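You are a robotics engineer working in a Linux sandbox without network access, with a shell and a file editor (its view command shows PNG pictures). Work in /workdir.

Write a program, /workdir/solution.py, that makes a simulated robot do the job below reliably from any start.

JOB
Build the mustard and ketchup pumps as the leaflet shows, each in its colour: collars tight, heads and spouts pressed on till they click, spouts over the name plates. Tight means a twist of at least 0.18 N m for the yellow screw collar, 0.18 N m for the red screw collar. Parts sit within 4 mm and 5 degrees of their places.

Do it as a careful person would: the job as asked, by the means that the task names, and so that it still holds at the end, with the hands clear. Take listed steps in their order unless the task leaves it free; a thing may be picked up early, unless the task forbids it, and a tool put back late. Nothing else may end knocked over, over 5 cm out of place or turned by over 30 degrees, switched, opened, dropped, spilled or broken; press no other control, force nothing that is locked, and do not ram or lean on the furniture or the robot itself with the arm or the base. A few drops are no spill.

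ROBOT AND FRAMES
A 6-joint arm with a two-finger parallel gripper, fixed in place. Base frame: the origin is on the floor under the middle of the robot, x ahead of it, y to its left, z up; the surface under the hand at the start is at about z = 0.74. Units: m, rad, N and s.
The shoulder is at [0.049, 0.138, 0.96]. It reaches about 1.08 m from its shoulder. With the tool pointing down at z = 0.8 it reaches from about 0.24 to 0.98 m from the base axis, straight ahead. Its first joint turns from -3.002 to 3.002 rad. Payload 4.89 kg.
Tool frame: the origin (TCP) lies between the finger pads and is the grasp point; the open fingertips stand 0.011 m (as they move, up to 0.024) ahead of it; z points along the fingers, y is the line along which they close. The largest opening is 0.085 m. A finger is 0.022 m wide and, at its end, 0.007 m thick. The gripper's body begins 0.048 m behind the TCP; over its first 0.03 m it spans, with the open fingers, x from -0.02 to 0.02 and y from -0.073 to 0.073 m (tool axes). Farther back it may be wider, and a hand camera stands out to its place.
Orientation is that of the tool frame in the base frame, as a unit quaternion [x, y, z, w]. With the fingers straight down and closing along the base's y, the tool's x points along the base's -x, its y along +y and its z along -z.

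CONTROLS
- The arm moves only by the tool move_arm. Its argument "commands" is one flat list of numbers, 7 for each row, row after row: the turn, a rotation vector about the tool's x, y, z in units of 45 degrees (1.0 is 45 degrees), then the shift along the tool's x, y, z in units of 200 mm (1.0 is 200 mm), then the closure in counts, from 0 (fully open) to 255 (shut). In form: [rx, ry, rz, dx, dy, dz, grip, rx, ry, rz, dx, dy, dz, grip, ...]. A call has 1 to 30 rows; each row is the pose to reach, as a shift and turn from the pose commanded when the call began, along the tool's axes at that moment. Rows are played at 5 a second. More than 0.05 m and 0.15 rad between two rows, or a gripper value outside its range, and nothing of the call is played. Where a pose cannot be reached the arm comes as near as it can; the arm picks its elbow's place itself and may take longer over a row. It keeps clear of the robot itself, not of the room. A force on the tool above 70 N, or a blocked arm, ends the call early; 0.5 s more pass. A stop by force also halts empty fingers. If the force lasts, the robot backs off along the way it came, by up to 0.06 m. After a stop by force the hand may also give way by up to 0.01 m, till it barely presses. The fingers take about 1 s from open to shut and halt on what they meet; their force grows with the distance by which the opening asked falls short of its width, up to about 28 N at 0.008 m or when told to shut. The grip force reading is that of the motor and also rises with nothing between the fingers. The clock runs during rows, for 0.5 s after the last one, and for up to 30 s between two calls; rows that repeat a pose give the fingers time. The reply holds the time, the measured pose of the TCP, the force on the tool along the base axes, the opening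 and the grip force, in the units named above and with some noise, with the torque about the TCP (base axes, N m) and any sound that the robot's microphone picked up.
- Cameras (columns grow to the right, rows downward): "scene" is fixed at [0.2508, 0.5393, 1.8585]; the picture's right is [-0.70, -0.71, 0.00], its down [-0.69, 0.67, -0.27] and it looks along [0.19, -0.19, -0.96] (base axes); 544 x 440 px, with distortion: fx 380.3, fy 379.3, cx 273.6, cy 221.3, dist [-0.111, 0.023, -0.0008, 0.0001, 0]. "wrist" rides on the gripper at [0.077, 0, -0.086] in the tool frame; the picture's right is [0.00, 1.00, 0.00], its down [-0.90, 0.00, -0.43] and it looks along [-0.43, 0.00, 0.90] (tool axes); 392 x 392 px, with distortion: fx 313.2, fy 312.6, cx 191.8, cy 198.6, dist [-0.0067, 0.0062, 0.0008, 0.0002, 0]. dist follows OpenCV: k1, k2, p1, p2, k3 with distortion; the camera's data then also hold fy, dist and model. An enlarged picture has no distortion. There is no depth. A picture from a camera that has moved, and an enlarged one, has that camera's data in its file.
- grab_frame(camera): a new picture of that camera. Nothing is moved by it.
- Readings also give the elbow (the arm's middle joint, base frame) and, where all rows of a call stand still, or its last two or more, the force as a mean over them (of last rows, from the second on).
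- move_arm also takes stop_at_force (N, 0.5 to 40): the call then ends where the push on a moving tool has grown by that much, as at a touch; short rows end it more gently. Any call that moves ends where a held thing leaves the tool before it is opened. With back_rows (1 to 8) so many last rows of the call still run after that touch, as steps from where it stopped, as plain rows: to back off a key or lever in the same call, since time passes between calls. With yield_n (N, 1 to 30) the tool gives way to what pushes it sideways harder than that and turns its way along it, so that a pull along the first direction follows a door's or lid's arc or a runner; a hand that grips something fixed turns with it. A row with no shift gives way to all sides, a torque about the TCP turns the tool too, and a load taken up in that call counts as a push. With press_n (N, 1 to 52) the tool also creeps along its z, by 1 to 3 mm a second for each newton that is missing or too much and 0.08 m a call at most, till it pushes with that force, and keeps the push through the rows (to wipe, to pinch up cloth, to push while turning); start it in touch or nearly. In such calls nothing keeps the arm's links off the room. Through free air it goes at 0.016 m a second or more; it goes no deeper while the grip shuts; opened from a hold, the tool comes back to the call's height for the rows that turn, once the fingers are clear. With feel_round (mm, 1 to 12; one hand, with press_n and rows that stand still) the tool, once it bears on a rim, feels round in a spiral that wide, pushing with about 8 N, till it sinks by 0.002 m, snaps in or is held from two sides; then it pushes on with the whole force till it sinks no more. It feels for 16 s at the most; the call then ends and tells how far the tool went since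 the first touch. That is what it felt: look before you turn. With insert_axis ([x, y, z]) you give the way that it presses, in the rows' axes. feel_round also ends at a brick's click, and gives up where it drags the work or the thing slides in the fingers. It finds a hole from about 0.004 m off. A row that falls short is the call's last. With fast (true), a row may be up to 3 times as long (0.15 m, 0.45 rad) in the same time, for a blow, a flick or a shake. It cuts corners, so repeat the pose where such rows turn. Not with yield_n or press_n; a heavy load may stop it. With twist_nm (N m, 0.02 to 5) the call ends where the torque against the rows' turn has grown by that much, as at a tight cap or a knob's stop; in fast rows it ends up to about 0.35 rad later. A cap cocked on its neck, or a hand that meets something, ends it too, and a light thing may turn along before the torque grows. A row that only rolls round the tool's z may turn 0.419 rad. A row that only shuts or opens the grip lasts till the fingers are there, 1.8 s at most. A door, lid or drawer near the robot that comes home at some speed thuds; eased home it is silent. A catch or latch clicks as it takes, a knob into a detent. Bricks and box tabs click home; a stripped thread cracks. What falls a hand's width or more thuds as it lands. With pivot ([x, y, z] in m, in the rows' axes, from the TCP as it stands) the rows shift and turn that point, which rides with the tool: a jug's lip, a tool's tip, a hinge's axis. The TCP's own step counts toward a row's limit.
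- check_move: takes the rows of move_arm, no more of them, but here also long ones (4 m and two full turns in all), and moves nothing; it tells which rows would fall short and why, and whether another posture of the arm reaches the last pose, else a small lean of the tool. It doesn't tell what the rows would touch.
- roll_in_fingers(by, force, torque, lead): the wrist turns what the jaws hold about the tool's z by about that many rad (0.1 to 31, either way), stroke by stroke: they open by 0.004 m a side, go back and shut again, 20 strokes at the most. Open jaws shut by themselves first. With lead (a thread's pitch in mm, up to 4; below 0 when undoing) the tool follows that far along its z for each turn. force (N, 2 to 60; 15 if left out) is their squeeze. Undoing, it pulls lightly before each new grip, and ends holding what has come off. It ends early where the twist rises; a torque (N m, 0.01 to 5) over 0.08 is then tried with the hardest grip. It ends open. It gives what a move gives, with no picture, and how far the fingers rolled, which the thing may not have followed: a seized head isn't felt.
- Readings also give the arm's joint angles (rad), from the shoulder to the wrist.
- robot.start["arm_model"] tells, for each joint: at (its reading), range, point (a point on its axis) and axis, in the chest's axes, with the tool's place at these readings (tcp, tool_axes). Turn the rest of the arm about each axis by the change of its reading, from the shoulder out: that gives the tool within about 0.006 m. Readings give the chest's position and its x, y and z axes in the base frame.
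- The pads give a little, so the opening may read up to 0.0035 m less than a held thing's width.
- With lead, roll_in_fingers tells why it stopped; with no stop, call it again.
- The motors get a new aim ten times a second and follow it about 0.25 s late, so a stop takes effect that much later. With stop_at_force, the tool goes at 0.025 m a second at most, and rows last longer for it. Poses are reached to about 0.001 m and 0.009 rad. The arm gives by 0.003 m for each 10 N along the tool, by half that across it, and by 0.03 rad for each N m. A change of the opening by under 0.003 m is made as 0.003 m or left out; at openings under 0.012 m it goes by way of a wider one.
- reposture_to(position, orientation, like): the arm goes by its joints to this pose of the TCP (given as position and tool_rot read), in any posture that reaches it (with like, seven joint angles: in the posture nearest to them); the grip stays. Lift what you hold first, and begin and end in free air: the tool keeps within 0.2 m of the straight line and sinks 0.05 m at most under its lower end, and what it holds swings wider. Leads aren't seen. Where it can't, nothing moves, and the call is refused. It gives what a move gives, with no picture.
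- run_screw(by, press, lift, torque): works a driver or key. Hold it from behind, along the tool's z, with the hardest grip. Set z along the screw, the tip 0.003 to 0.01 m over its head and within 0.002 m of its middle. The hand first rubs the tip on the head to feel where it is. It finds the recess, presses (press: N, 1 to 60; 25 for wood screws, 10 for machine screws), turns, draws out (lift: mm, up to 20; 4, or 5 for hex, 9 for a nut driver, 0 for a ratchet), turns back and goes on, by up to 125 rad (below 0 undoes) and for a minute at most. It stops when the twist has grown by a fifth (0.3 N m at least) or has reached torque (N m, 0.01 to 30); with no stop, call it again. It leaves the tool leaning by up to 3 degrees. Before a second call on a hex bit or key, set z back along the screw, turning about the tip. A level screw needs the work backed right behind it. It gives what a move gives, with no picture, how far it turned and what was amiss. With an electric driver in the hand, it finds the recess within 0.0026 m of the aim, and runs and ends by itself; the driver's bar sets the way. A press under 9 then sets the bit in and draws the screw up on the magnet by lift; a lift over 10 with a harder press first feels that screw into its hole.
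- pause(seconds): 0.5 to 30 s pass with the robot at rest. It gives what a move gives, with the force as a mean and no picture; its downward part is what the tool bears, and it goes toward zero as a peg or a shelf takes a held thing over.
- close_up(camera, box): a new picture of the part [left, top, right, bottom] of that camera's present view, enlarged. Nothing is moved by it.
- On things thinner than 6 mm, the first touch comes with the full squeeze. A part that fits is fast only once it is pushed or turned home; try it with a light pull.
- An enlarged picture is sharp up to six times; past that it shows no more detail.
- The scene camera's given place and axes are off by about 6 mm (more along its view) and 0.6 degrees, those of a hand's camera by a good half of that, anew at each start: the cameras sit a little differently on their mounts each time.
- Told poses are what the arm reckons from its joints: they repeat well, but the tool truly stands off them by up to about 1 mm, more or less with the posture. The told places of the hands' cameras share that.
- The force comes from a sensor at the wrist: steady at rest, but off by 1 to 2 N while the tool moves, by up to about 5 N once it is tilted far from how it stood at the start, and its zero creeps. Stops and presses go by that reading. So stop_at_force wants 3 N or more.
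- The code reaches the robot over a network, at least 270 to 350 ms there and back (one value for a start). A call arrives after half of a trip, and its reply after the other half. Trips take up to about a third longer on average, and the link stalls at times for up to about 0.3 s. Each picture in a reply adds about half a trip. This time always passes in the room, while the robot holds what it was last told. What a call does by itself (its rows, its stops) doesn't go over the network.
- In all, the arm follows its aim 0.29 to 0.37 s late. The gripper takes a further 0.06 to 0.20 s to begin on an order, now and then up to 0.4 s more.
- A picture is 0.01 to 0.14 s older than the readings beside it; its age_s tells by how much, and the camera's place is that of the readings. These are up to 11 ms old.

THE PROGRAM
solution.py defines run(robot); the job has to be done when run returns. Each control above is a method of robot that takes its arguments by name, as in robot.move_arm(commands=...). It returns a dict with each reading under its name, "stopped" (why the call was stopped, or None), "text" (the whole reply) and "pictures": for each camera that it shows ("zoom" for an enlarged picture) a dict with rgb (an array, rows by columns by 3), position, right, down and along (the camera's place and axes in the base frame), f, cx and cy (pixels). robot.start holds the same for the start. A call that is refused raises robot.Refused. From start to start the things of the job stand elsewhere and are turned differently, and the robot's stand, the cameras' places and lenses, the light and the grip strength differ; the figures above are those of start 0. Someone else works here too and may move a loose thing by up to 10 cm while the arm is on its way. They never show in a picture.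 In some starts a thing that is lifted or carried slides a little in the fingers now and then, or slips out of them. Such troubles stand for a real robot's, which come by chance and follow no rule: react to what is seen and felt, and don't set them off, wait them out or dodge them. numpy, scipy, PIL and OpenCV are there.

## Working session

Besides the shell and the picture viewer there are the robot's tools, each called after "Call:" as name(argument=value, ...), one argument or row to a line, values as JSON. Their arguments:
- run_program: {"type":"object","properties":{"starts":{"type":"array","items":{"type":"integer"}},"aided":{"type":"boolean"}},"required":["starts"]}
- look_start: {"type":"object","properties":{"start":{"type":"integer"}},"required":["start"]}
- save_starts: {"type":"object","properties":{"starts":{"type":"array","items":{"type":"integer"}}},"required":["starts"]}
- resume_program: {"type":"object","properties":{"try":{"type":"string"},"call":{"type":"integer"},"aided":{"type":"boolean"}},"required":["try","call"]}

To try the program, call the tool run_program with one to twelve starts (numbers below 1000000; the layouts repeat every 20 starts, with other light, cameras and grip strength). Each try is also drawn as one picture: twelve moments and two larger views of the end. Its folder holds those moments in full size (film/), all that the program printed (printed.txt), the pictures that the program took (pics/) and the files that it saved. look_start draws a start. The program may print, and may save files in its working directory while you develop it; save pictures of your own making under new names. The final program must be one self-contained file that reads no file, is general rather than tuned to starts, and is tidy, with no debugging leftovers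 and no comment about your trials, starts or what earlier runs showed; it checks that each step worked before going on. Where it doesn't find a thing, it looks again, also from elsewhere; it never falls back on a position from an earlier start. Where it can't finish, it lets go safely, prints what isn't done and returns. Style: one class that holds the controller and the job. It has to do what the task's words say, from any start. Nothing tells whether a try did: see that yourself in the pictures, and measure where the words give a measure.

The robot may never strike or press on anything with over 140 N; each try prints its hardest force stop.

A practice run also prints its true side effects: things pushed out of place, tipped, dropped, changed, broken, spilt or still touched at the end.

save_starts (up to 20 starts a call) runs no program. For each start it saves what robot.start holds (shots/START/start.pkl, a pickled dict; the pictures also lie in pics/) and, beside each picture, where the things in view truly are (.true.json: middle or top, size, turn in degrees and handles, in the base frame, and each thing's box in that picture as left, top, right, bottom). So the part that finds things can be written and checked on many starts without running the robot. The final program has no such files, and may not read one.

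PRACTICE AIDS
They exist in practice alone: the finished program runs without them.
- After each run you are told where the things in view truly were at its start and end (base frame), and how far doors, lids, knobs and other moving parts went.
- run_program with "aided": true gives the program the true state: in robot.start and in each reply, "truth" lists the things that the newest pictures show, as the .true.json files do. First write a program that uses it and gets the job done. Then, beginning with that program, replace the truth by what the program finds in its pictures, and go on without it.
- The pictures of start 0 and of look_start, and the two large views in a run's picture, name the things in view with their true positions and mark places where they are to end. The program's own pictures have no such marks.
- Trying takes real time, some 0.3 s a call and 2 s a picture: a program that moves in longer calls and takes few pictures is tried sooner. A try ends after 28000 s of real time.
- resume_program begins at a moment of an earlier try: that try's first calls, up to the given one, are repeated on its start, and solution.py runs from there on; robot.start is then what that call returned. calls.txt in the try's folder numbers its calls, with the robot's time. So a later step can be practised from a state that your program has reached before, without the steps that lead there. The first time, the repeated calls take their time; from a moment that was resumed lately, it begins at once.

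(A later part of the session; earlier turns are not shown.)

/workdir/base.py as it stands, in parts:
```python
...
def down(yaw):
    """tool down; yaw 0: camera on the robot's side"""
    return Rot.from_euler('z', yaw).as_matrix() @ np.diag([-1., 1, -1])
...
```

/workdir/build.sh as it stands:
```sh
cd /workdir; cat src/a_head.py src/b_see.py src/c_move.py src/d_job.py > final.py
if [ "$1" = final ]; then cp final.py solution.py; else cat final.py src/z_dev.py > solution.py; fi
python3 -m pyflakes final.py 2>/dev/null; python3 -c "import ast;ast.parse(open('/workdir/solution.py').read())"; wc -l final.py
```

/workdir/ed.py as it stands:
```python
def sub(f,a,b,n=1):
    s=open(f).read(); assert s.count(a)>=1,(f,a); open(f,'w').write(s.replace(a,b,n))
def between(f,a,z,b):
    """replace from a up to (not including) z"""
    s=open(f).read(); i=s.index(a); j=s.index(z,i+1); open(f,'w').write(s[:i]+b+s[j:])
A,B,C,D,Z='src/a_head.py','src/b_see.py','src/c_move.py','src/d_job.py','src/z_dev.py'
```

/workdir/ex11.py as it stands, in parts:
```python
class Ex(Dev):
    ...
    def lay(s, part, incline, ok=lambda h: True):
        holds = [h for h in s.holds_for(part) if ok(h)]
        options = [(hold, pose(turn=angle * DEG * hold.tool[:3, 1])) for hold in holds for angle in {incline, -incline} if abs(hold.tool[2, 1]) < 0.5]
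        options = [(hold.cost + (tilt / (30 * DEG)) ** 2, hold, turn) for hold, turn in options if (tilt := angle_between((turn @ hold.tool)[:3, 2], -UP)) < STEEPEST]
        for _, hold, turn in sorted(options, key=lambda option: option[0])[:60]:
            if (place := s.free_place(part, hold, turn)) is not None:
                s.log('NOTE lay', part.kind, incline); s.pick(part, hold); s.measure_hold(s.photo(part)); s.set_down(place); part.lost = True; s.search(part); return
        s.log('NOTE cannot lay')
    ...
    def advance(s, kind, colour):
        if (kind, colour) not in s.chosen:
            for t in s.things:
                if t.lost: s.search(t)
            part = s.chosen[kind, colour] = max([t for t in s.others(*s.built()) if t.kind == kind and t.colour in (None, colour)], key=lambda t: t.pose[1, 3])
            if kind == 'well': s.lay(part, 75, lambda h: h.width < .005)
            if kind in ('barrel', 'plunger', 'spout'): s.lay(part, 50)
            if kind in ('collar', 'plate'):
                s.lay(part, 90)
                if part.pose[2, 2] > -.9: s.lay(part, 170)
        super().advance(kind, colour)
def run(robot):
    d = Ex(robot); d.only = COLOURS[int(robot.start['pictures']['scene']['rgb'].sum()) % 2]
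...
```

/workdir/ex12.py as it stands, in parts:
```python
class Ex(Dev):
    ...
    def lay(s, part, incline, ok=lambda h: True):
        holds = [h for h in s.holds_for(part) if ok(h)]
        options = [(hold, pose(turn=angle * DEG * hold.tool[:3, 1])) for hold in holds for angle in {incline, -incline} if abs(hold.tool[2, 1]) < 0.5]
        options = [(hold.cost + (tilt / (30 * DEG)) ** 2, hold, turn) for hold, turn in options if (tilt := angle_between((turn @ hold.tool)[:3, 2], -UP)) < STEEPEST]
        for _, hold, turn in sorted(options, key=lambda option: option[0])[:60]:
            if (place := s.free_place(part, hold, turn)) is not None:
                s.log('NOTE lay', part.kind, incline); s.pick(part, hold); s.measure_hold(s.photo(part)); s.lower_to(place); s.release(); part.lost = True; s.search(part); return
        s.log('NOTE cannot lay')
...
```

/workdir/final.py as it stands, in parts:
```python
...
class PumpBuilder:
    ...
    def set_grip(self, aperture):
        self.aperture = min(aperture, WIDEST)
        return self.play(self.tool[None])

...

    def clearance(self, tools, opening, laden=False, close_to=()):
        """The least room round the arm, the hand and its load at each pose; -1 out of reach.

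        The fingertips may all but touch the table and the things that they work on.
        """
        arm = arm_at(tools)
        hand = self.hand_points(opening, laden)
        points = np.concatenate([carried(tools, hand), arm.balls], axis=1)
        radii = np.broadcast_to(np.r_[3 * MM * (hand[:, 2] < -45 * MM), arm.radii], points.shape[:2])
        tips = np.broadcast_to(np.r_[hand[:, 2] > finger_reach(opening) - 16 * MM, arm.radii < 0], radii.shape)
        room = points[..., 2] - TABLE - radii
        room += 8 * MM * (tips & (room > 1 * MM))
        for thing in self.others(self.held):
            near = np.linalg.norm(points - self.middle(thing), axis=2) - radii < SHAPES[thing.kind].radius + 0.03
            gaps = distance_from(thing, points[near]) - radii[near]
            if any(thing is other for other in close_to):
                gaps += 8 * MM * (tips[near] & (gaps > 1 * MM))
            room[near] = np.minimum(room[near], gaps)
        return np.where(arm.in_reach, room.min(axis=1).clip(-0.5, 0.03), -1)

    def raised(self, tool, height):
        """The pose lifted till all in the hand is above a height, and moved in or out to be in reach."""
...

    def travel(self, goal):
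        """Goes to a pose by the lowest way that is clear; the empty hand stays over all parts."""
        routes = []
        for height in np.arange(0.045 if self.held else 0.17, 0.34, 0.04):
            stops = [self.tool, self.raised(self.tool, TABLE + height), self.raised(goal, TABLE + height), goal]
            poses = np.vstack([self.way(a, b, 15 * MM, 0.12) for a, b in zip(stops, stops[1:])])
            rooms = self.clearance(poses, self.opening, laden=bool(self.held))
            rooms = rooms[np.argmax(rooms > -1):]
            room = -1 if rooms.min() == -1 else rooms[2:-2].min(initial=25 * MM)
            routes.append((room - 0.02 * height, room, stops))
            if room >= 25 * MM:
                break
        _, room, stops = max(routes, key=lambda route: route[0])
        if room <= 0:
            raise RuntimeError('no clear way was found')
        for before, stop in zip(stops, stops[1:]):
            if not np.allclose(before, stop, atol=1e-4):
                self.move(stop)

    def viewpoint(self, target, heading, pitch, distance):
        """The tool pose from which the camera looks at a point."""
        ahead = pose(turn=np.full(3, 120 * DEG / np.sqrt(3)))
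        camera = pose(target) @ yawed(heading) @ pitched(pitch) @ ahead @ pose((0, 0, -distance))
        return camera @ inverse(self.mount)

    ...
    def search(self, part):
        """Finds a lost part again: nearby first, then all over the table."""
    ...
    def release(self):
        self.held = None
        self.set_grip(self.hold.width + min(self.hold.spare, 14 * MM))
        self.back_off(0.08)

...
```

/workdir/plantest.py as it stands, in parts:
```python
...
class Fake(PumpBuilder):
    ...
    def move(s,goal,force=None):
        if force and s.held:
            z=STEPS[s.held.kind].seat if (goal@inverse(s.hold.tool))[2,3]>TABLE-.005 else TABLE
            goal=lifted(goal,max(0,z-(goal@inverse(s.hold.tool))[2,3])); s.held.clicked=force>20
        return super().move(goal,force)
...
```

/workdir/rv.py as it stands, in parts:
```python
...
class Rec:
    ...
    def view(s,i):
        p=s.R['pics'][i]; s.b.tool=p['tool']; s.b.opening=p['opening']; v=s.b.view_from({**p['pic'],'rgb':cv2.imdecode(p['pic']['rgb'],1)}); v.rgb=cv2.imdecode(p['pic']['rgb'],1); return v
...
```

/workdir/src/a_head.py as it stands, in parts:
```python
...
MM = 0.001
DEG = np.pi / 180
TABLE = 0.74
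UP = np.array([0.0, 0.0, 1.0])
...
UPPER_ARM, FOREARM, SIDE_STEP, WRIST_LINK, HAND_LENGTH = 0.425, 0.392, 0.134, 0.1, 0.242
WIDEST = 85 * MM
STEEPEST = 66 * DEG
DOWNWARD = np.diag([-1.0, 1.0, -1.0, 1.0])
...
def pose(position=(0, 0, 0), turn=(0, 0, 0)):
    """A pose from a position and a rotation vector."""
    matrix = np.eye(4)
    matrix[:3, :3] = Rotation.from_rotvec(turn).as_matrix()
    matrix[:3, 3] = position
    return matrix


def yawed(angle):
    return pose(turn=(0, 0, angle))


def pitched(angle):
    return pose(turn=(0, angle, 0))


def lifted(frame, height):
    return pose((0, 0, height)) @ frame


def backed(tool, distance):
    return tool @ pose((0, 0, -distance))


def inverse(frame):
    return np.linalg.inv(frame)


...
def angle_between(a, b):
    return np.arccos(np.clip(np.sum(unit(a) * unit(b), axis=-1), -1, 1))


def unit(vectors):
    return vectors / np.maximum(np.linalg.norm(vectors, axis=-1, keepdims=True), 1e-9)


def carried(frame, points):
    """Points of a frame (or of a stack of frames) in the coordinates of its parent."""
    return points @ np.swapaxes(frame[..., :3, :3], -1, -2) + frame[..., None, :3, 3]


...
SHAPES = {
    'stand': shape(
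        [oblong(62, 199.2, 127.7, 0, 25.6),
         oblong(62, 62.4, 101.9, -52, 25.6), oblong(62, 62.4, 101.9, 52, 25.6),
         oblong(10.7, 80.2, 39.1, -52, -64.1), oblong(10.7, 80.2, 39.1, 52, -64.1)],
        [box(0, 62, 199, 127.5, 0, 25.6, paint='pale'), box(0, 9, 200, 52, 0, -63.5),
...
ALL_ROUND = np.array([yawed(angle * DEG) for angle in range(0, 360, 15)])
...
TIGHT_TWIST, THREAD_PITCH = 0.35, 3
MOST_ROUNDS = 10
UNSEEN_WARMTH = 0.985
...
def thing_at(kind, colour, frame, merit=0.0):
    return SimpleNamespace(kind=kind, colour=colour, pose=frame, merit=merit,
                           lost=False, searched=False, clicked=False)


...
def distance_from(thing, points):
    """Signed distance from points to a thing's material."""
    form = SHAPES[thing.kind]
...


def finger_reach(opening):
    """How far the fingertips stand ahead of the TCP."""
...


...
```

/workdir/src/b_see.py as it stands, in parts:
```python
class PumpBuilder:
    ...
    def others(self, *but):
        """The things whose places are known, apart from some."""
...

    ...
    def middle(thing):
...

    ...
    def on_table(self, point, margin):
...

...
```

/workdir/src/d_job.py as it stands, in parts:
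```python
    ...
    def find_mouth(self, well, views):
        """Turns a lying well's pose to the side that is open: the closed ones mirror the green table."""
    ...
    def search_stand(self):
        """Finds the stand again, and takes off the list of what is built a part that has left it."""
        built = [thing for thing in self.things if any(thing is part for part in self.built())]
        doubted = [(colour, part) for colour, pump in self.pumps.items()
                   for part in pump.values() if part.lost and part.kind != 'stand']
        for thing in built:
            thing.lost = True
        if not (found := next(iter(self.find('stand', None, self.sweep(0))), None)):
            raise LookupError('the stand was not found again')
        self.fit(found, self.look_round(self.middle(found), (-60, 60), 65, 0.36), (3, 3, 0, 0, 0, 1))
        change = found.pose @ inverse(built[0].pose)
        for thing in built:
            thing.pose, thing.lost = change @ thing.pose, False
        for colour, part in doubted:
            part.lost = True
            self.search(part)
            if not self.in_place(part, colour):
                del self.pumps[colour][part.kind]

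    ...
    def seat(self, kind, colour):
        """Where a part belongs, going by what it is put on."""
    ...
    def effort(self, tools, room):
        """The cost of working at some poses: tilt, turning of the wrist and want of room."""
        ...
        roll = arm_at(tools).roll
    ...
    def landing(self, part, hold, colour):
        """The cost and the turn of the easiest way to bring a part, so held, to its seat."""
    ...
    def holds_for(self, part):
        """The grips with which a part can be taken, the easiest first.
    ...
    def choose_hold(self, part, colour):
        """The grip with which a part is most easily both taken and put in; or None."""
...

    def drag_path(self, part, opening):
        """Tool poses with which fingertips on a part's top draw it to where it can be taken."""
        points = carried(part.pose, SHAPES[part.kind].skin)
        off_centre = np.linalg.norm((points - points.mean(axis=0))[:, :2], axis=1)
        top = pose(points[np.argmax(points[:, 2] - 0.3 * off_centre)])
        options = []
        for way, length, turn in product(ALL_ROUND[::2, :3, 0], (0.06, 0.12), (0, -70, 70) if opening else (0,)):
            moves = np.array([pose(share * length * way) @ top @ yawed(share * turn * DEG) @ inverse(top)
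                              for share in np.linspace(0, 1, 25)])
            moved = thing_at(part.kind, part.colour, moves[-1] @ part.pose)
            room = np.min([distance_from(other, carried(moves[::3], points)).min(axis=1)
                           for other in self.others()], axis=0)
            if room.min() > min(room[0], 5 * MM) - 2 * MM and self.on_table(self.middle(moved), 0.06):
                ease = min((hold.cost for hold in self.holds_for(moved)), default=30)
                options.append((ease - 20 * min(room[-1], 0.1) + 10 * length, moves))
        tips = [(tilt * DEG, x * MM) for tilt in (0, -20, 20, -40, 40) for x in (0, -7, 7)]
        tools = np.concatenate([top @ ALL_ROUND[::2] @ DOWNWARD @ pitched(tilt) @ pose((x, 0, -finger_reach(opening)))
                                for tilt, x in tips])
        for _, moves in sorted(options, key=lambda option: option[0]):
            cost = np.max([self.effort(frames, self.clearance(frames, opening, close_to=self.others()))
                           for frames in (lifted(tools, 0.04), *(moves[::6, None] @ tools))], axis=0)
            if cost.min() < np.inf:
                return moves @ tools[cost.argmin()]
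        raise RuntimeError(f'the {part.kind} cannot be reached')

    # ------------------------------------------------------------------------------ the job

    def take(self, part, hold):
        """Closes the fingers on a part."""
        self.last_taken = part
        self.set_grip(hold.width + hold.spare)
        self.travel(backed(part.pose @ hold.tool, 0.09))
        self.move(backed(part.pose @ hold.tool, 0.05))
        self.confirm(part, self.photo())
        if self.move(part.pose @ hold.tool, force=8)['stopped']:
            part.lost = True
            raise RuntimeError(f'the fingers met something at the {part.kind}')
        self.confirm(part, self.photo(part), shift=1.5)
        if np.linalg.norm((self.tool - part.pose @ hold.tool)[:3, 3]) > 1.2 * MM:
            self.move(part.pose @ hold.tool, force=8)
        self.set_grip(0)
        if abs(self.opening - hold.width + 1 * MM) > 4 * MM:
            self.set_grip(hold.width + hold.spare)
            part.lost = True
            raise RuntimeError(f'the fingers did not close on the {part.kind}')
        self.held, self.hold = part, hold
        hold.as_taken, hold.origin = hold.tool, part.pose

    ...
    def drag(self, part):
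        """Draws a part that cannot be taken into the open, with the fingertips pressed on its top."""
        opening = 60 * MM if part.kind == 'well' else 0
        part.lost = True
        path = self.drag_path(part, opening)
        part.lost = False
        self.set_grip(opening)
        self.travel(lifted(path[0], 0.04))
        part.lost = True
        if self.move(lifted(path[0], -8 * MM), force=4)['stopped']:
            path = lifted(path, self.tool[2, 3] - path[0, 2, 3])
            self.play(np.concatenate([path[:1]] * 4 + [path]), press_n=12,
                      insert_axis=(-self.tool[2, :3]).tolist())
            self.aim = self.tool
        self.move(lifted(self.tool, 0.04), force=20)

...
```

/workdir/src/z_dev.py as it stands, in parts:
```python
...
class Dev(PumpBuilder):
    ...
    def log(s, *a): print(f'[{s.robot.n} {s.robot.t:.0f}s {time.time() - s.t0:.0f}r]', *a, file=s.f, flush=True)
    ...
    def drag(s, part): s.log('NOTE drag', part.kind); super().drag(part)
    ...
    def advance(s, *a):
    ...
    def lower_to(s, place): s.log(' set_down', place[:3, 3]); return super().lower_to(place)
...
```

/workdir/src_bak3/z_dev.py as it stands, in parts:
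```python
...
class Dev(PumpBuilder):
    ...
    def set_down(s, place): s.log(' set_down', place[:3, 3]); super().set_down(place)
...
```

```bash
cd /workdir && cat > e3.py <<'E'
from ed import *
sub(D,"""        self.set_grip(0)
        if abs(""","""        self.set_grip(hold.width - SQUEEZE if hold.width > SQUEEZE + 13 * MM else 0)
        if abs(""")
sub(A,"WIDEST = 85 * MM\n","WIDEST, SQUEEZE = 85 * MM, 11 * MM\n")
sub(A,"MOST_ROUNDS = 10","MOST_ROUNDS = 14")
sub(A,"def inverse(frame):",'''def upright(tool):
    """The tool pose at the same place with the fingers straight down."""
    axis = unit(np.cross(tool[:3, 2], -UP)) @ tool[:3, :3]
    return tool @ pose(turn=axis * angle_between(tool[:3, 2], -UP))


def inverse(frame):''')
between(C,"    def travel(self, goal):","    def viewpoint(",'''    def route(self, ends):
        """The room on the lowest clear way over some poses, and its stops.

        The empty hand stays over all parts.
        """
        routes = []
        for height in np.arange(0.045 if self.held else 0.17, 0.34, 0.04):
            stops = [ends[0], *(self.raised(end, TABLE + height) for end in ends), ends[-1]]
            poses = np.vstack([self.way(a, b, 15 * MM, 0.12) for a, b in zip(stops, stops[1:])])
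            rooms = self.clearance(poses, self.opening, laden=bool(self.held))
            rooms = rooms[np.argmax(rooms > -1):]
            room = -1 if rooms.min() == -1 else rooms[2:-2].min(initial=25 * MM)
            routes.append((room - 0.02 * height, room, stops))
            if room >= 25 * MM:
                break
        return max(routes, key=lambda route: route[0])[1:]

    def travel(self, goal):
        """Goes to a pose; a leaning hand that cannot turn as it is comes upright on the way."""
        room, stops = self.route([self.tool, goal])
        if room <= 0:
            room, stops = self.route([self.tool, upright(self.tool), upright(goal), goal])
        if room <= 0:
            raise RuntimeError('no clear way was found')
        for before, stop in zip(stops, stops[1:]):
            if not np.allclose(before, stop, atol=1e-4):
                self.move(stop)

''')
between(D,"    def drag_path(self","    # ------------------------------------------------------------------------------ the job",'''    def drags(self, part, top, turns):
        """Motions of a part over the table, about a point on its top, the most useful first."""
        start, points = part.pose, carried(part.pose, SHAPES[part.kind].skin)
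        options = []
        for way, length, turn in product(ALL_ROUND[::2, :3, 0], (0.08, 0.14), turns):
            moves = np.array([pose(share * length * way) @ top @ yawed(share * turn * DEG) @ inverse(top)
                              for share in np.linspace(0, 1, 25)])
            room = np.min([distance_from(other, carried(moves[::3], points)).min(axis=1)
                           for other in self.others(part)], axis=0)
            part.pose = moves[-1] @ start
            if room.min() > min(room[0], 10 * MM) - 2 * MM and self.on_table(self.middle(part), 0.06):
                part.pose = moves[19] @ start
                holds = self.holds_for(part)
                cost = holds[0].cost - np.log(len(holds)) if holds else 30
                options.append((cost - 20 * min(room[-1], 0.1) + 10 * length, moves))
        part.pose = start
        return [moves for _, moves in sorted(options, key=lambda option: option[0])]

    def drag_path(self, part, opening):
        """Tool poses with which fingertips on a part's top draw it to where it can be taken."""
        points = carried(part.pose, SHAPES[part.kind].skin)
        off_centre = np.linalg.norm((points - points.mean(axis=0))[:, :2], axis=1)
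        top = pose(points[np.argmax(points[:, 2] - 0.3 * off_centre)])
        tools = np.concatenate([top @ ALL_ROUND[::2] @ DOWNWARD @ pitched(tilt * DEG)
                                @ pose((x * MM, 0, -finger_reach(opening)))
                                for tilt in (0, -20, 20, -40, 40) for x in (0, -7, 7)])
        for moves in self.drags(part, top, (0, -90, 90) if opening else (0,)):
            cost = np.max([self.effort(frames, self.clearance(frames, opening, close_to=self.things, but=part))
                           for frames in (lifted(tools, 0.04), *(moves[::6, None] @ tools))], axis=0)
            if cost.min() < np.inf:
                return moves @ tools[cost.argmin()]
        raise RuntimeError(f'the {part.kind} cannot be reached')

''')
sub(C,"def clearance(self, tools, opening, laden=False, close_to=()):","def clearance(self, tools, opening, laden=False, close_to=(), but=None):")
sub(C,"for thing in self.others(self.held):\n            near","for thing in self.others(self.held, but):\n            near")
sub(D,"""        part.lost = True
        path = self.drag_path(part, opening)
        part.lost = False
""","""        path = self.drag_path(part, opening)
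""")
E
python3 e3.py; sh build.sh; cat > t48.py <<'E'
exec(open('rv.py').read())
import time
R=Rec('030_start54'); rs=[r for r in R.R['rec'] if r.get('search') is not None]
def setup(R,r):
    b=R.b; b.mount_error=r['mount']; b.table=r['table']; b.things=[thing_at(k,c,T) for k,c,T in r['things']]
    part=thing_at(r['kind'],r['colour'],r['after']); b.tool=R.R['pics'][r['views'][-1]]['tool']; b.things.append(part)
    for p in b.pumps.values(): p['stand']=b.things[0]
    return b,part
b,part=setup(R,rs[-1]); h=b.choose_hold(part,'red'); b.held,b.hold=part,h; b.opening=.0027; b.tool=lifted(part.pose@h.tool,.045); c,yaw=b.landing(part,h,'red')
goal=backed(lifted(b.seat('well','red'),.062)@yawed(yaw)@h.tool,.06); print(b.route([b.tool,goal])[0],b.route([b.tool,upright(b.tool),upright(goal),goal])[0],upright(goal)); b.held=None
R2=Rec('028_start45'); r2=[r for r in R2.R['rec'] if r.get('search') is not None][-1]
for R,r in ((R,rs[0]),(R2,r2)):
    b,part=setup(R,r); b.find_mouth(part,[R.view(i) for i in r['views']]); f=part.pose; t0=time.time()
    p=b.drag_path(part,.06)
    for k in (12,15,18,21,24):
        part.pose=m=p[k]@inverse(p[0])@f; print(k,b.middle(part),f'dir {np.degrees(np.arctan2(m[1,2],m[0,2])):.0f}',len(b.holds_for(part)),time.time()-t0)
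E
python3 t48.py
```

```text
1532 final.py
-1 0.025 [[-0.29  0.96  0.    0.49]
 [ 0.96  0.29 -0.    0.3 ]
 [-0.   -0.   -1.    0.96]
 [ 0.    0.    0.    1.  ]]
12 [0.32 0.05 0.77] dir -116 0 47.253528118133545
15 [0.31 0.04 0.77] dir -105 15 48.02353763580322
18 [0.31 0.03 0.77] dir -94 25 48.837000370025635
21 [0.3  0.02 0.77] dir -83 30 49.635634899139404
24 [0.3  0.01 0.77] dir -71 28 50.449527740478516
12 [0.7  0.22 0.77] dir 53 0 15.456097841262817
15 [0.69 0.22 0.77] dir 64 0 16.73601484298706
18 [0.68 0.22 0.77] dir 75 3 18.10062289237976
21 [0.67 0.22 0.77] dir 87 0 19.423873901367188
24 [0.66 0.22 0.77] dir 98 1 20.749194860458374
```

```bash
cd /workdir && python3 - <<'E'
s=open('ex11.py').read()
s=s.replace("s.set_down(place); part.lost = True; s.search(part); return","s.lower_to(place); s.release(); part.lost = True; s.search(part); return")
s=s.replace("        super().advance(kind, colour)\n","""            if kind in ('well', 'barrel', 'plunger', 'spout') and abs(part.pose[2, 2]) < .3:
                before = s.middle(part); s.drag(part); s.search(part); s.log('NOTE dragged', (s.middle(part) - before) * 1000)
        super().advance(kind, colour)
""")
open('ex13.py','w').write(s)
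E
cat final.py src/z_dev.py ex13.py > solution.py
```

```text
(no output)
```

Call:
run_program(
  starts=[2,6,14,18],
  aided=true,
)

```text
start 2: the program ran to its end; ended at 1780 s after 666 calls; force stops 0; side effects: none; picture: runs/031_start2/film.png
truly, at the start (base frame, m): pump stand middle [0.657, 0.209, 0.771], turned 91.0 degrees; sauce well middle [0.397, 0.224, 0.787], turned -168.0 degrees; yellow pump plate middle [0.443, 0.617, 0.755], turned -100.0 degrees; pump barrel middle [0.6, 0.663, 0.799], turned 77.0 degrees; yellow plunger middle [0.665, 0.445, 0.822], turned -85.0 degrees; sauce well middle [0.309, 0.044, 0.787], turned 105.0 degrees; red pump plate middle [0.548, -0.023, 0.755], turned -46.0 degrees; pump barrel middle [0.598, -0.142, 0.799], turned 74.0 degrees; red plunger middle [0.705, -0.06, 0.822], turned -67.0 degrees; yellow screw collar middle [0.83, 0.491, 0.752], turned 126.0 degrees; yellow pump head middle [0.494, 0.431, 0.753], turned -94.0 degrees; yellow spout middle [0.634, 0.523, 0.788], turned -85.0 degrees; red screw collar middle [0.576, -0.22, 0.752], turned -178.0 degrees; red pump head middle [0.499, 0.147, 0.753], turned 26.0 degrees; red spout middle [0.713, -0.144, 0.788], turned -67.0 degrees; drying block middle [0.665, 0.445, 0.757], turned -85.0 degrees
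truly, at the end (base frame, m): pump stand middle [0.657, 0.209, 0.771], turned 91.0 degrees; sauce well middle [0.632, 0.157, 0.797], turned -89.0 degrees; yellow pump plate middle [0.631, 0.156, 0.852], turned 91.0 degrees; red pump plate middle [0.548, -0.023, 0.755], turned -46.0 degrees; pump barrel middle [0.598, -0.142, 0.799], turned 74.0 degrees; red plunger middle [0.705, -0.06, 0.822], turned -67.0 degrees; yellow screw collar middle [0.612, 0.156, 0.87], turned 166.0 degrees; yellow pump head middle [0.612, 0.156, 0.916], turned -124.0 degrees; yellow spout middle [0.687, 0.157, 0.869], turned 92.0 degrees; red screw collar middle [0.576, -0.22, 0.752], turned -178.0 degrees; red pump head middle [0.499, 0.147, 0.753], turned 26.0 degrees; red spout middle [0.713, -0.144, 0.788], turned -67.0 degrees; pump leaflet middle [0.899, 0.122, 0.873], turned -91.0 degrees; drying block middle [0.705, -0.06, 0.757], turned -67.0 degrees; drying block middle [0.665, 0.445, 0.757], turned -85.0 degrees
yellow plate: the plate is not where it was expected
Both pumps are built.

start 6: the program ran to its end; ended at 4288 s after 2288 calls; force stops 0; side effects: none; picture: runs/031_start6/film.png
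truly, at the start (base frame, m): pump stand middle [0.611, 0.298, 0.771], turned 2.0 degrees; sauce well middle [0.453, 0.714, 0.787], turned -95.0 degrees; yellow pump plate middle [0.614, 0.763, 0.755], turned 103.0 degrees; pump barrel middle [0.634, 0.432, 0.799], turned -110.0 degrees; yellow plunger middle [0.748, 0.533, 0.822], turned -101.0 degrees; sauce well middle [0.614, 0.094, 0.787], turned 15.0 degrees; red pump plate middle [0.608, -0.043, 0.755], turned 28.0 degrees; pump barrel middle [0.411, -0.031, 0.799], turned -178.0 degrees; red plunger middle [0.754, -0.006, 0.822], turned -71.0 degrees; yellow screw collar middle [0.633, 0.564, 0.752], turned -55.0 degrees; yellow pump head middle [0.55, 0.587, 0.753], turned -9.0 degrees; yellow spout middle [0.74, 0.616, 0.788], turned -101.0 degrees; red screw collar middle [0.444, 0.2, 0.752], turned 43.0 degrees; red spout middle [0.756, -0.09, 0.788], turned -71.0 degrees; drying block middle [0.754, -0.006, 0.757], turned -71.0 degrees
truly, at the end (base frame, m): pump stand middle [0.611, 0.298, 0.771], turned 2.0 degrees; sauce well middle [0.663, 0.325, 0.797], turned -178.0 degrees; yellow pump plate middle [0.614, 0.763, 0.755], turned 103.0 degrees; yellow plunger middle [0.748, 0.533, 0.822], turned -101.0 degrees; sauce well middle [0.614, 0.094, 0.787], turned 15.0 degrees; red pump plate middle [0.664, 0.325, 0.852], turned 2.0 degrees; pump barrel middle [0.411, -0.031, 0.799], turned -178.0 degrees; yellow screw collar middle [0.633, 0.564, 0.752], turned -55.0 degrees; yellow pump head middle [0.55, 0.587, 0.753], turned -9.0 degrees; yellow spout middle [0.74, 0.616, 0.788], turned -101.0 degrees; red screw collar middle [0.663, 0.344, 0.87], turned -150.0 degrees; red pump head middle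 [0.663, 0.344, 0.916], turned 109.0 degrees; red spout middle [0.666, 0.269, 0.869], turned 1.0 degrees; pump leaflet middle [0.941, 0.265, 0.873], turned -92.0 degrees; drying block middle [0.748, 0.533, 0.757], turned -101.0 degrees; drying block middle [0.754, -0.007, 0.757], turned -71.0 degrees
red barrel: the barrel did not go in
red barrel: the barrel did not go in
red barrel: the barrel did not go in
red barrel: the barrel did not go in
red barrel: the barrel did not go in
red barrel: the barrel did not go in
red barrel: the barrel did not go in
red barrel: there is no room to put the barrel in
red barrel: the barrel did not go in
Both pumps are built.

start 14: the program ran to its end; ended at 2024 s after 753 calls; force stops 0; side effects: none; picture: runs/031_start14/film.png
truly, at the start (base frame, m): pump stand middle [0.592, 0.222, 0.771], turned 107.0 degrees; sauce well middle [0.353, 0.588, 0.787], turned 153.0 degrees; yellow pump plate middle [0.46, 0.408, 0.755], turned 87.0 degrees; pump barrel middle [0.716, 0.411, 0.799], turned -115.0 degrees; yellow plunger middle [0.652, 0.508, 0.822], turned -95.0 degrees; sauce well middle [0.406, 0.104, 0.787], turned -157.0 degrees; red pump plate middle [0.496, -0.077, 0.755], turned -105.0 degrees; pump barrel middle [0.807, -0.027, 0.799], turned 90.0 degrees; red plunger middle [0.7, -0.036, 0.822], turned -90.0 degrees; yellow screw collar middle [0.597, 0.707, 0.752], turned 85.0 degrees; yellow pump head middle [0.773, 0.583, 0.753], turned -111.0 degrees; yellow spout middle [0.635, 0.59, 0.788], turned -95.0 degrees; red screw collar middle [0.514, -0.197, 0.752], turned 112.0 degrees; red pump head middle [0.536, 0.054, 0.753], turned 149.0 degrees; red spout middle [0.675,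 -0.116, 0.788], turned -90.0 degrees; pump leaflet middle [0.874, 0.25, 0.873], turned -84.0 degrees
truly, at the end (base frame, m): pump stand middle [0.592, 0.222, 0.771], turned 107.0 degrees; sauce well middle [0.583, 0.165, 0.797], turned -72.0 degrees; yellow pump plate middle [0.583, 0.164, 0.852], turned 108.0 degrees; sauce well middle [0.406, 0.104, 0.787], turned -157.0 degrees; red pump plate middle [0.496, -0.077, 0.755], turned -105.0 degrees; pump barrel middle [0.807, -0.027, 0.799], turned 90.0 degrees; red plunger middle [0.7, -0.036, 0.822], turned -90.0 degrees; yellow screw collar middle [0.565, 0.159, 0.87], turned 174.0 degrees; yellow pump head middle [0.564, 0.158, 0.916], turned -141.0 degrees; yellow spout middle [0.636, 0.181, 0.869], turned 107.0 degrees; red screw collar middle [0.514, -0.197, 0.752], turned 112.0 degrees; red pump head middle [0.536, 0.054, 0.753], turned 149.0 degrees; red spout middle [0.675, -0.116, 0.788], turned -90.0 degrees; pump leaflet middle [0.874, 0.25, 0.873], turned -84.0 degrees; drying block middle [0.7, -0.036, 0.757], turned -90.0 degrees
Both pumps are built.

start 18: the program ran to its end; ended at 2172 s after 802 calls; force stops 0; side effects: none; picture: runs/031_start18/film.png
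truly, at the start (base frame, m): pump stand middle [0.713, 0.231, 0.771], turned -91.0 degrees; sauce well middle [0.518, 0.502, 0.787], turned 26.0 degrees; yellow pump plate middle [0.532, 0.365, 0.755], turned -66.0 degrees; pump barrel middle [0.573, 0.241, 0.799], turned 137.0 degrees; yellow plunger middle [0.713, 0.537, 0.822], turned -84.0 degrees; sauce well middle [0.743, -0.23, 0.787], turned -73.0 degrees; red pump plate middle [0.551, -0.052, 0.755], turned 90.0 degrees; pump barrel middle [0.872, -0.037, 0.799], turned 50.0 degrees; red plunger middle [0.763, -0.024, 0.822], turned -96.0 degrees; yellow screw collar middle [0.662, 0.713, 0.752], turned -72.0 degrees; yellow pump head middle [0.746, 0.374, 0.753], turned -70.0 degrees; yellow spout middle [0.68, 0.614, 0.788], turned -84.0 degrees; red screw collar middle [0.608, 0.034, 0.752], turned -176.0 degrees; red pump head middle [0.597, -0.142, 0.753], turned -172.0 degrees; red spout middle [0.73, -0.101, 0.788], turned -96.0 degrees; drying block middle [0.713, 0.537, 0.757], turned -84.0 degrees
truly, at the end (base frame, m): pump stand middle [0.713, 0.231, 0.771], turned -91.0 degrees; sauce well middle [0.738, 0.178, 0.797], turned -91.0 degrees; yellow pump plate middle [0.532, 0.365, 0.755], turned -66.0 degrees; yellow plunger middle [0.713, 0.537, 0.822], turned -84.0 degrees; sauce well middle [0.743, -0.23, 0.787], turned -73.0 degrees; red pump plate middle [0.737, 0.178, 0.852], turned -92.0 degrees; pump barrel middle [0.872, -0.037, 0.799], turned 50.0 degrees; red plunger middle [0.756, 0.178, 0.839], turned -80.0 degrees; yellow screw collar middle [0.662, 0.713, 0.752], turned -72.0 degrees; yellow pump head middle [0.746, 0.374, 0.753], turned -70.0 degrees; yellow spout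 middle [0.68, 0.614, 0.788], turned -84.0 degrees; red screw collar middle [0.756, 0.178, 0.87], turned -23.0 degrees; red pump head middle [0.756, 0.178, 0.916], turned -144.0 degrees; red spout middle [0.681, 0.18, 0.869], turned -92.0 degrees; pump leaflet middle [0.948, 0.293, 0.873], turned -98.0 degrees; drying block middle [0.763, -0.024, 0.757], turned -96.0 degrees
red well: the well was lost: stopped in row 9: the held thing left the tool; the commanded pose is now the measured one
Both pumps are built.
```

```bash
cd /workdir; for S in 2 14 18; do echo == $S; grep -E "NOTE|TROUBLE|insert False|out of reach" runs/031_start$S/log.txt | sed -E 's/^\[([0-9]+) [0-9]+s [0-9]+r\]/\1/; s/truth_err.*//; s/np.float64//g; s/search_at ([a-z]+) \[[^]]*\]/found \1/; s/[0-9.]+\/0.00 at//' | awk '{k=$2" "$3; if(k=="insert False"){n++} else {if(n)printf "insertFalse x%d; ",n; n=0; printf "%s; ",$0}} END{print ""}' | sed 's/NOTE //g' | cut -c1-2600; done
```

```text
== 2
68 lay well 75; 107 found well True  [300, 437, 768] inc 90 ; 107 drag well; 133 found well True  [271, 506, 768] inc 90 ; 133 dragged [-28.84  68.02  -0.12]; 158 lay plate 90; 186 found plate True  [390, 541, 754] inc 0 ; 210 lay barrel 50; 248 found barrel True  [452, 614, 754] inc 88 ; 248 drag barrel; 274 found barrel True  [385, 573, 754] inc 88 ; 274 dragged [-67.04 -41.17   0.01]; 299 lay plunger 50; 338 found plunger True 206.00/0.62 at [462, 620, 748] inc 90 ; 338 drag plunger; 364 found plunger True 206.00/0.62 at [394, 581, 748] inc 90 ; 364 dragged [-68.   -39.04   0.01]; 388 lay collar 90; 427 found collar True  [461, 624, 763] inc 90 ; 427 lay collar 170; 464 found collar True  [461, 620, 752] inc 180 ; 464 shift collar; 502 found collar True  [460, 611, 762] inc 90 ; 558 lay spout 50; 598 found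 spout True 141.13/0.73 at [465, 535, 746] inc 90 ; 598 drag spout; 624 found spout True 141.13/0.73 at [425, 605, 746] inc 90 ; 624 dragged [-39.92  70.26   0.03]; 648 spout clicked False yaw vs seat/stand/plate [(-14.3), (-14.1), (-14.5)] ; 665 spout clicked True yaw vs seat/stand/plate [(0.4), (0.6), (0.2)] ; 
== 14
68 lay well 75; 107 found well True  [336, 577, 768] inc 90 ; 107 drag well; 133 found well True  [333, 654, 768] inc 90 ; 133 dragged [-3.75 77.54  0.01]; 159 lay plate 90; 197 found plate True  [419, 460, 789] inc 90 ; 197 lay plate 170; 235 found plate True  [417, 460, 756] inc 166 ; 235 shift plate; 273 found plate True  [420, 459, 789] inc 90 ; 297 lay barrel 50; 336 found barrel True  [455, 528, 754] inc 88 ; 336 drag barrel; 362 found barrel True  [456, 448, 754] inc 88 ; 362 dragged [  1.3  -80.77  -0.01]; 385 lay plunger 50; 423 found plunger True 240.03/0.69 at [460, 539, 748] inc 90 ; 423 drag plunger; 449 found plunger True 240.03/0.69 at [391, 499, 748] inc 90 ; 449 dragged [-68.76 -40.09   0.  ]; 472 lay collar 90; 509 found collar True  [455, 613, 762] inc 90 ; 509 lay collar 170; 549 found collar True  [419, 619, 752] inc 180 ; 549 shift collar; 586 found collar True  [418, 615, 762] inc 90 ; 645 lay spout 50; 685 found spout True 146.64/0.73 at [465, 568, 746] inc 90 ; 685 drag spout; 711 found spout True 146.64/0.73 at [448, 517, 746] inc 90 ; 711 dragged [-16.8  -50.73  -0.04]; 734 spout clicked False yaw vs seat/stand/plate [(-29.4), (-28.5), (-30.2)] ; 752 spout clicked True yaw vs seat/stand/plate [(0.2), (1.0), (-0.7)] ; 
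== 18
69 lay well 75; 107 found well True  [458, 532, 768] inc 90 ; 107 drag well; 133 found well True  [429, 604, 768] inc 90 ; 133 dragged [-29.57  71.07   0.07]; 148 TROUBLE RuntimeError: the well was lost: stopped in row 9: the held thing left the tool; the commanded pose is now the measured one; 168 found well True  [522, 466, 788] inc 0 ; 191 lay plate 90; 230 found plate True  [460, -220, 789] inc 90 ; 230 lay plate 170; 268 found plate True  [460, -216, 755] inc 167 ; 268 shift plate; 306 found plate True  [460, -220, 789] inc 90 ; 306 shift plate; 349 lay barrel 50; 387 found barrel True  [451, 529, 754] inc 88 ; 387 drag barrel; 413 found barrel True  [442, 529, 754] inc 88 ; 413 dragged [-8.97 -0.68  0.01]; 436 lay plunger 50; 475 found plunger True 225.34/0.66 at [462, -224, 748] inc 90 ; 475 drag plunger; 501 found plunger True 225.34/0.66 at [530, -264, 748] inc 90 ; 501 dragged [ 67.21 -39.79  -0.01]; 525 lay collar 90; 563 found collar True  [541, 20, 762] inc 90 ; 563 lay collar 170; 600 found collar True  [540, 20, 752] inc 180 ; 600 shift collar; 638 found collar True  [543, 18, 763] inc 90 ; 696 lay spout 50; 737 found spout True 149.12/0.75 at [535, -93, 746] inc 90 ; 737 drag spout; 763 found spout True 149.12/0.75 at [535, -173, 746] inc 90 ; 763 dragged [ -0.   -79.73   0.01]; 785 spout clicked False yaw vs seat/stand/plate [(29.1), (29.6), (28.7)] ; 801 spout clicked True yaw vs seat/stand/plate [(-0.7), (-0.3), (-1.2)] ; 
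```

```bash
cd /workdir && awk '/STEP barrel|lay barrel/{p=1} /lay plunger/{p=0} p' runs/031_start6/log.txt > /tmp/b6.txt; grep -E "NOTE|TROUBLE|hold cost|set_down|insert True" /tmp/b6.txt | cut -c1-170 | head -50; grep -E "insert|fit" /tmp/b6.txt | sed -n 8,26p | cut -c1-190
```

```text
[331 892s 1592r] NOTE lay barrel 50
[331 892s 1592r]  hold cost 0.91 centre [  0.    0.  113.5] yaw 180 spare 20 tilt 25 roll 0.49 at [0.628, 0.432, 0.871]
[344 919s 1610r]  set_down [0.33 0.5  0.75]
[368 989s 1702r] NOTE search_at barrel [0.38 0.5  0.78] True 0.24/0.00 at [367, 539, 754] inc 88 truth_err [ 2.31  0.27 -0.08] yaw 0.0 tilt 87.6/88
[368 989s 1702r] NOTE drag barrel
[394 1090s 1841r] NOTE search_at barrel [0.37 0.54 0.75] True 0.24/0.00 at [324, 489, 754] inc 88 truth_err [ 2.47  0.03 -0.1 ] yaw -0.0 tilt 87.6/88
[394 1090s 1841r] NOTE dragged [-42.83 -50.24  -0.02]
[394 1090s 1844r]  hold cost 2.32 centre [  0.    0.  113.5] yaw 180 spare 20 tilt 43 roll 0.34 at [0.39, 0.501, 0.77]
[561 1333s 2179r] TROUBLE RuntimeError: the barrel did not go in
[561 1333s 2179r]  set_down [0.27 0.48 0.75]
[567 1346s 2197r]  hold cost 2.56 centre [  0.    0.  113.5] yaw 180 spare 20 tilt 46 roll 0.31 at [0.391, 0.502, 0.77]
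[734 1581s 2587r] TROUBLE RuntimeError: the barrel did not go in
[734 1581s 2587r]  set_down [0.27 0.48 0.75]
[740 1594s 2607r]  hold cost 2.11 centre [  0.    0.  113.5] yaw 180 spare 20 tilt 42 roll 0.33 at [0.391, 0.506, 0.771]
[906 1828s 2976r] TROUBLE RuntimeError: the barrel did not go in
[906 1828s 2976r]  set_down [0.27 0.48 0.75]
[912 1840s 2996r]  hold cost 2.13 centre [  0.    0.  113.5] yaw 180 spare 20 tilt 42 roll 0.33 at [0.393, 0.502, 0.771]
[1086 2081s 3373r] TROUBLE RuntimeError: the barrel did not go in
[1086 2081s 3373r]  set_down [0.27 0.48 0.75]
[1092 2094s 3398r]  hold cost 2.06 centre [  0.    0.  113.5] yaw 180 spare 20 tilt 41 roll 0.33 at [0.394, 0.504, 0.771]
[1259 2327s 3821r] TROUBLE RuntimeError: the barrel did not go in
[1259 2327s 3821r]  set_down [0.27 0.48 0.75]
[1265 2342s 3854r]  hold cost 2.20 centre [  0.    0.  113.5] yaw 180 spare 20 tilt 42 roll 0.33 at [0.397, 0.499, 0.77]
[1429 2571s 4278r] TROUBLE RuntimeError: the barrel did not go in
[1429 2571s 4278r]  set_down [0.27 0.48 0.75]
[1435 2584s 4301r]  hold cost 2.08 centre [  0.    0.  113.5] yaw 180 spare 20 tilt 41 roll 0.33 at [0.397, 0.504, 0.771]
[1598 2814s 4677r] TROUBLE RuntimeError: the barrel did not go in
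[1598 2814s 4677r]  set_down [0.28 0.48 0.75]
[1604 2826s 4697r]  hold cost 2.61 centre [  0.    0.  113.5] yaw 180 spare 20 tilt 47 roll 0.29 at [0.4, 0.506, 0.771]
[1690 2952s 4907r] TROUBLE RuntimeError: there is no room to put the barrel in
[1690 2952s 4907r]  set_down [0.28 0.48 0.75]
[1696 2966s 4928r]  hold cost 2.44 centre [  0.    0.  113.5] yaw 180 spare 20 tilt 41 roll 0.33 at [0.403, 0.507, 0.77]
[1863 3196s 5312r] TROUBLE RuntimeError: the barrel did not go in
[1863 3196s 5312r]  set_down [0.28 0.48 0.75]
[1869 3209s 5340r]  hold cost 2.15 centre [  0.    0.  113.5] yaw 180 spare 20 tilt 38 roll 0.34 at [0.402, 0.506, 0.77]
[1915 3281s 5474r]  insert True [1.5 0. ] dz 1.2 w 31.6
[410 1124s 1879r]   fit barrel v98 m=0.53 paint=0.82 hand d [0.39 0.09 1.44] [ 0.05 -0.53 -0.45] truth_err [ 1.51 -0.06  2.16] yaw -0.0 tilt 0.9/1 
[410 1124s 1880r]   fit plate v98 m=0.26 paint=0.73  d [4.26 0.66 0.15] [ 0.01  0.04 -3.69] truth_err [ 4.54 13.73 -5.47] yaw -6.8 tilt 1.3/6 
[415 1132s 1890r]  insert False [0 0] dz 117.2 w 32.5
[418 1136s 1896r]   fit barrel v99 m=0.52 paint=0.83 hand d [ 0.63 -0.02  1.29] [ 0.07 -0.47 -0.57] truth_err [1.34 0.26 1.36] yaw 0.0 tilt 0.2/2 
[418 1136s 1896r]   fit plate v99 m=0.26 paint=0.74  d [3.   1.17 0.11] [ 0.    0.03 -3.47] truth_err [ 2.27 14.25 -5.51] yaw -6.6 tilt 1.3/6 
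[422 1142s 1904r]  insert False [0 0] dz 117.3 w 32.5
[425 1145s 1909r]   fit barrel v100 m=0.51 paint=0.83 hand d [ 0.63 -0.03  1.46] [ 0.1  -0.3  -0.81] truth_err [1.05 0.1  1.69] yaw 0.0 tilt 0.4/2 
[425 1145s 1909r]   fit barrel v100 m=0.60 paint=0.84 hand d [-0.61 -0.06  3.44] [ 0.18  0.7  -0.66] truth_err [2.4  0.1  1.17] yaw -0.0 tilt 1.2/2 
[425 1145s 1910r]   fit plate v100 m=0.28 paint=0.76  d [ 2.82 -0.79  0.1 ] [ 0.01  0.03 -2.  ] truth_err [ 2.11 12.28 -5.52] yaw -5.1 tilt 1.3/6 
[431 1155s 1921r]  insert False [1.5 0. ] dz 117.6 w 32.5
[434 1158s 1927r]   fit barrel v101 m=0.55 paint=0.82 hand d [0.87 0.13 1.06] [ 0.14 -0.14 -1.09] truth_err [ 0.76 -0.52  1.29] yaw -0.0 tilt 1.3/1 
[434 1158s 1928r]   fit plate v101 m=0.25 paint=0.75  d [ 4.05 -0.83  0.15] [ 0.02  0.04 -3.41] truth_err [ 4.33 12.24 -5.47] yaw -6.5 tilt 1.3/6 
[440 1167s 1940r]  insert False [1.5 0. ] dz 117.7 w 32.5
[443 1170s 1945r]   fit barrel v102 m=0.52 paint=0.83 hand d [ 0.5  -0.09  1.28] [ 0.13  0.05 -1.06] truth_err [ 1.09 -0.86  1.58] yaw -0.0 tilt 0.3/2 
[443 1170s 1945r]   fit barrel v102 m=0.61 paint=0.84 hand d [-0.83 -0.16  3.31] [ 0.22  1.15 -0.86] truth_err [ 2.46 -0.89  1.09] yaw -0.0 tilt 1.3/2 
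[443 1170s 1946r]   fit plate v102 m=0.26 paint=0.74  d [2.19 1.28 0.08] [-0.01  0.03 -1.03] truth_err [ 2.48 14.36 -5.54] yaw -4.1 tilt 1.3/6 
[449 1180s 1956r]  insert False [0.  1.5] dz 117.2 w 32.5
[452 1183s 1964r]   fit barrel v103 m=0.55 paint=0.87 hand d [ 0.39 -0.25  0.19] [ 0.13  0.58 -1.17] truth_err [ 0.7  -0.09  2.51] yaw 0.0 tilt 0.3/1 
[452 1183s 1965r]   fit plate v103 m=0.26 paint=0.74  d [0.93 1.23 0.04] [-0.    0.01 -2.83] truth_err [ 1.21 14.31 -5.58] yaw -5.9 tilt 1.3/6 
```

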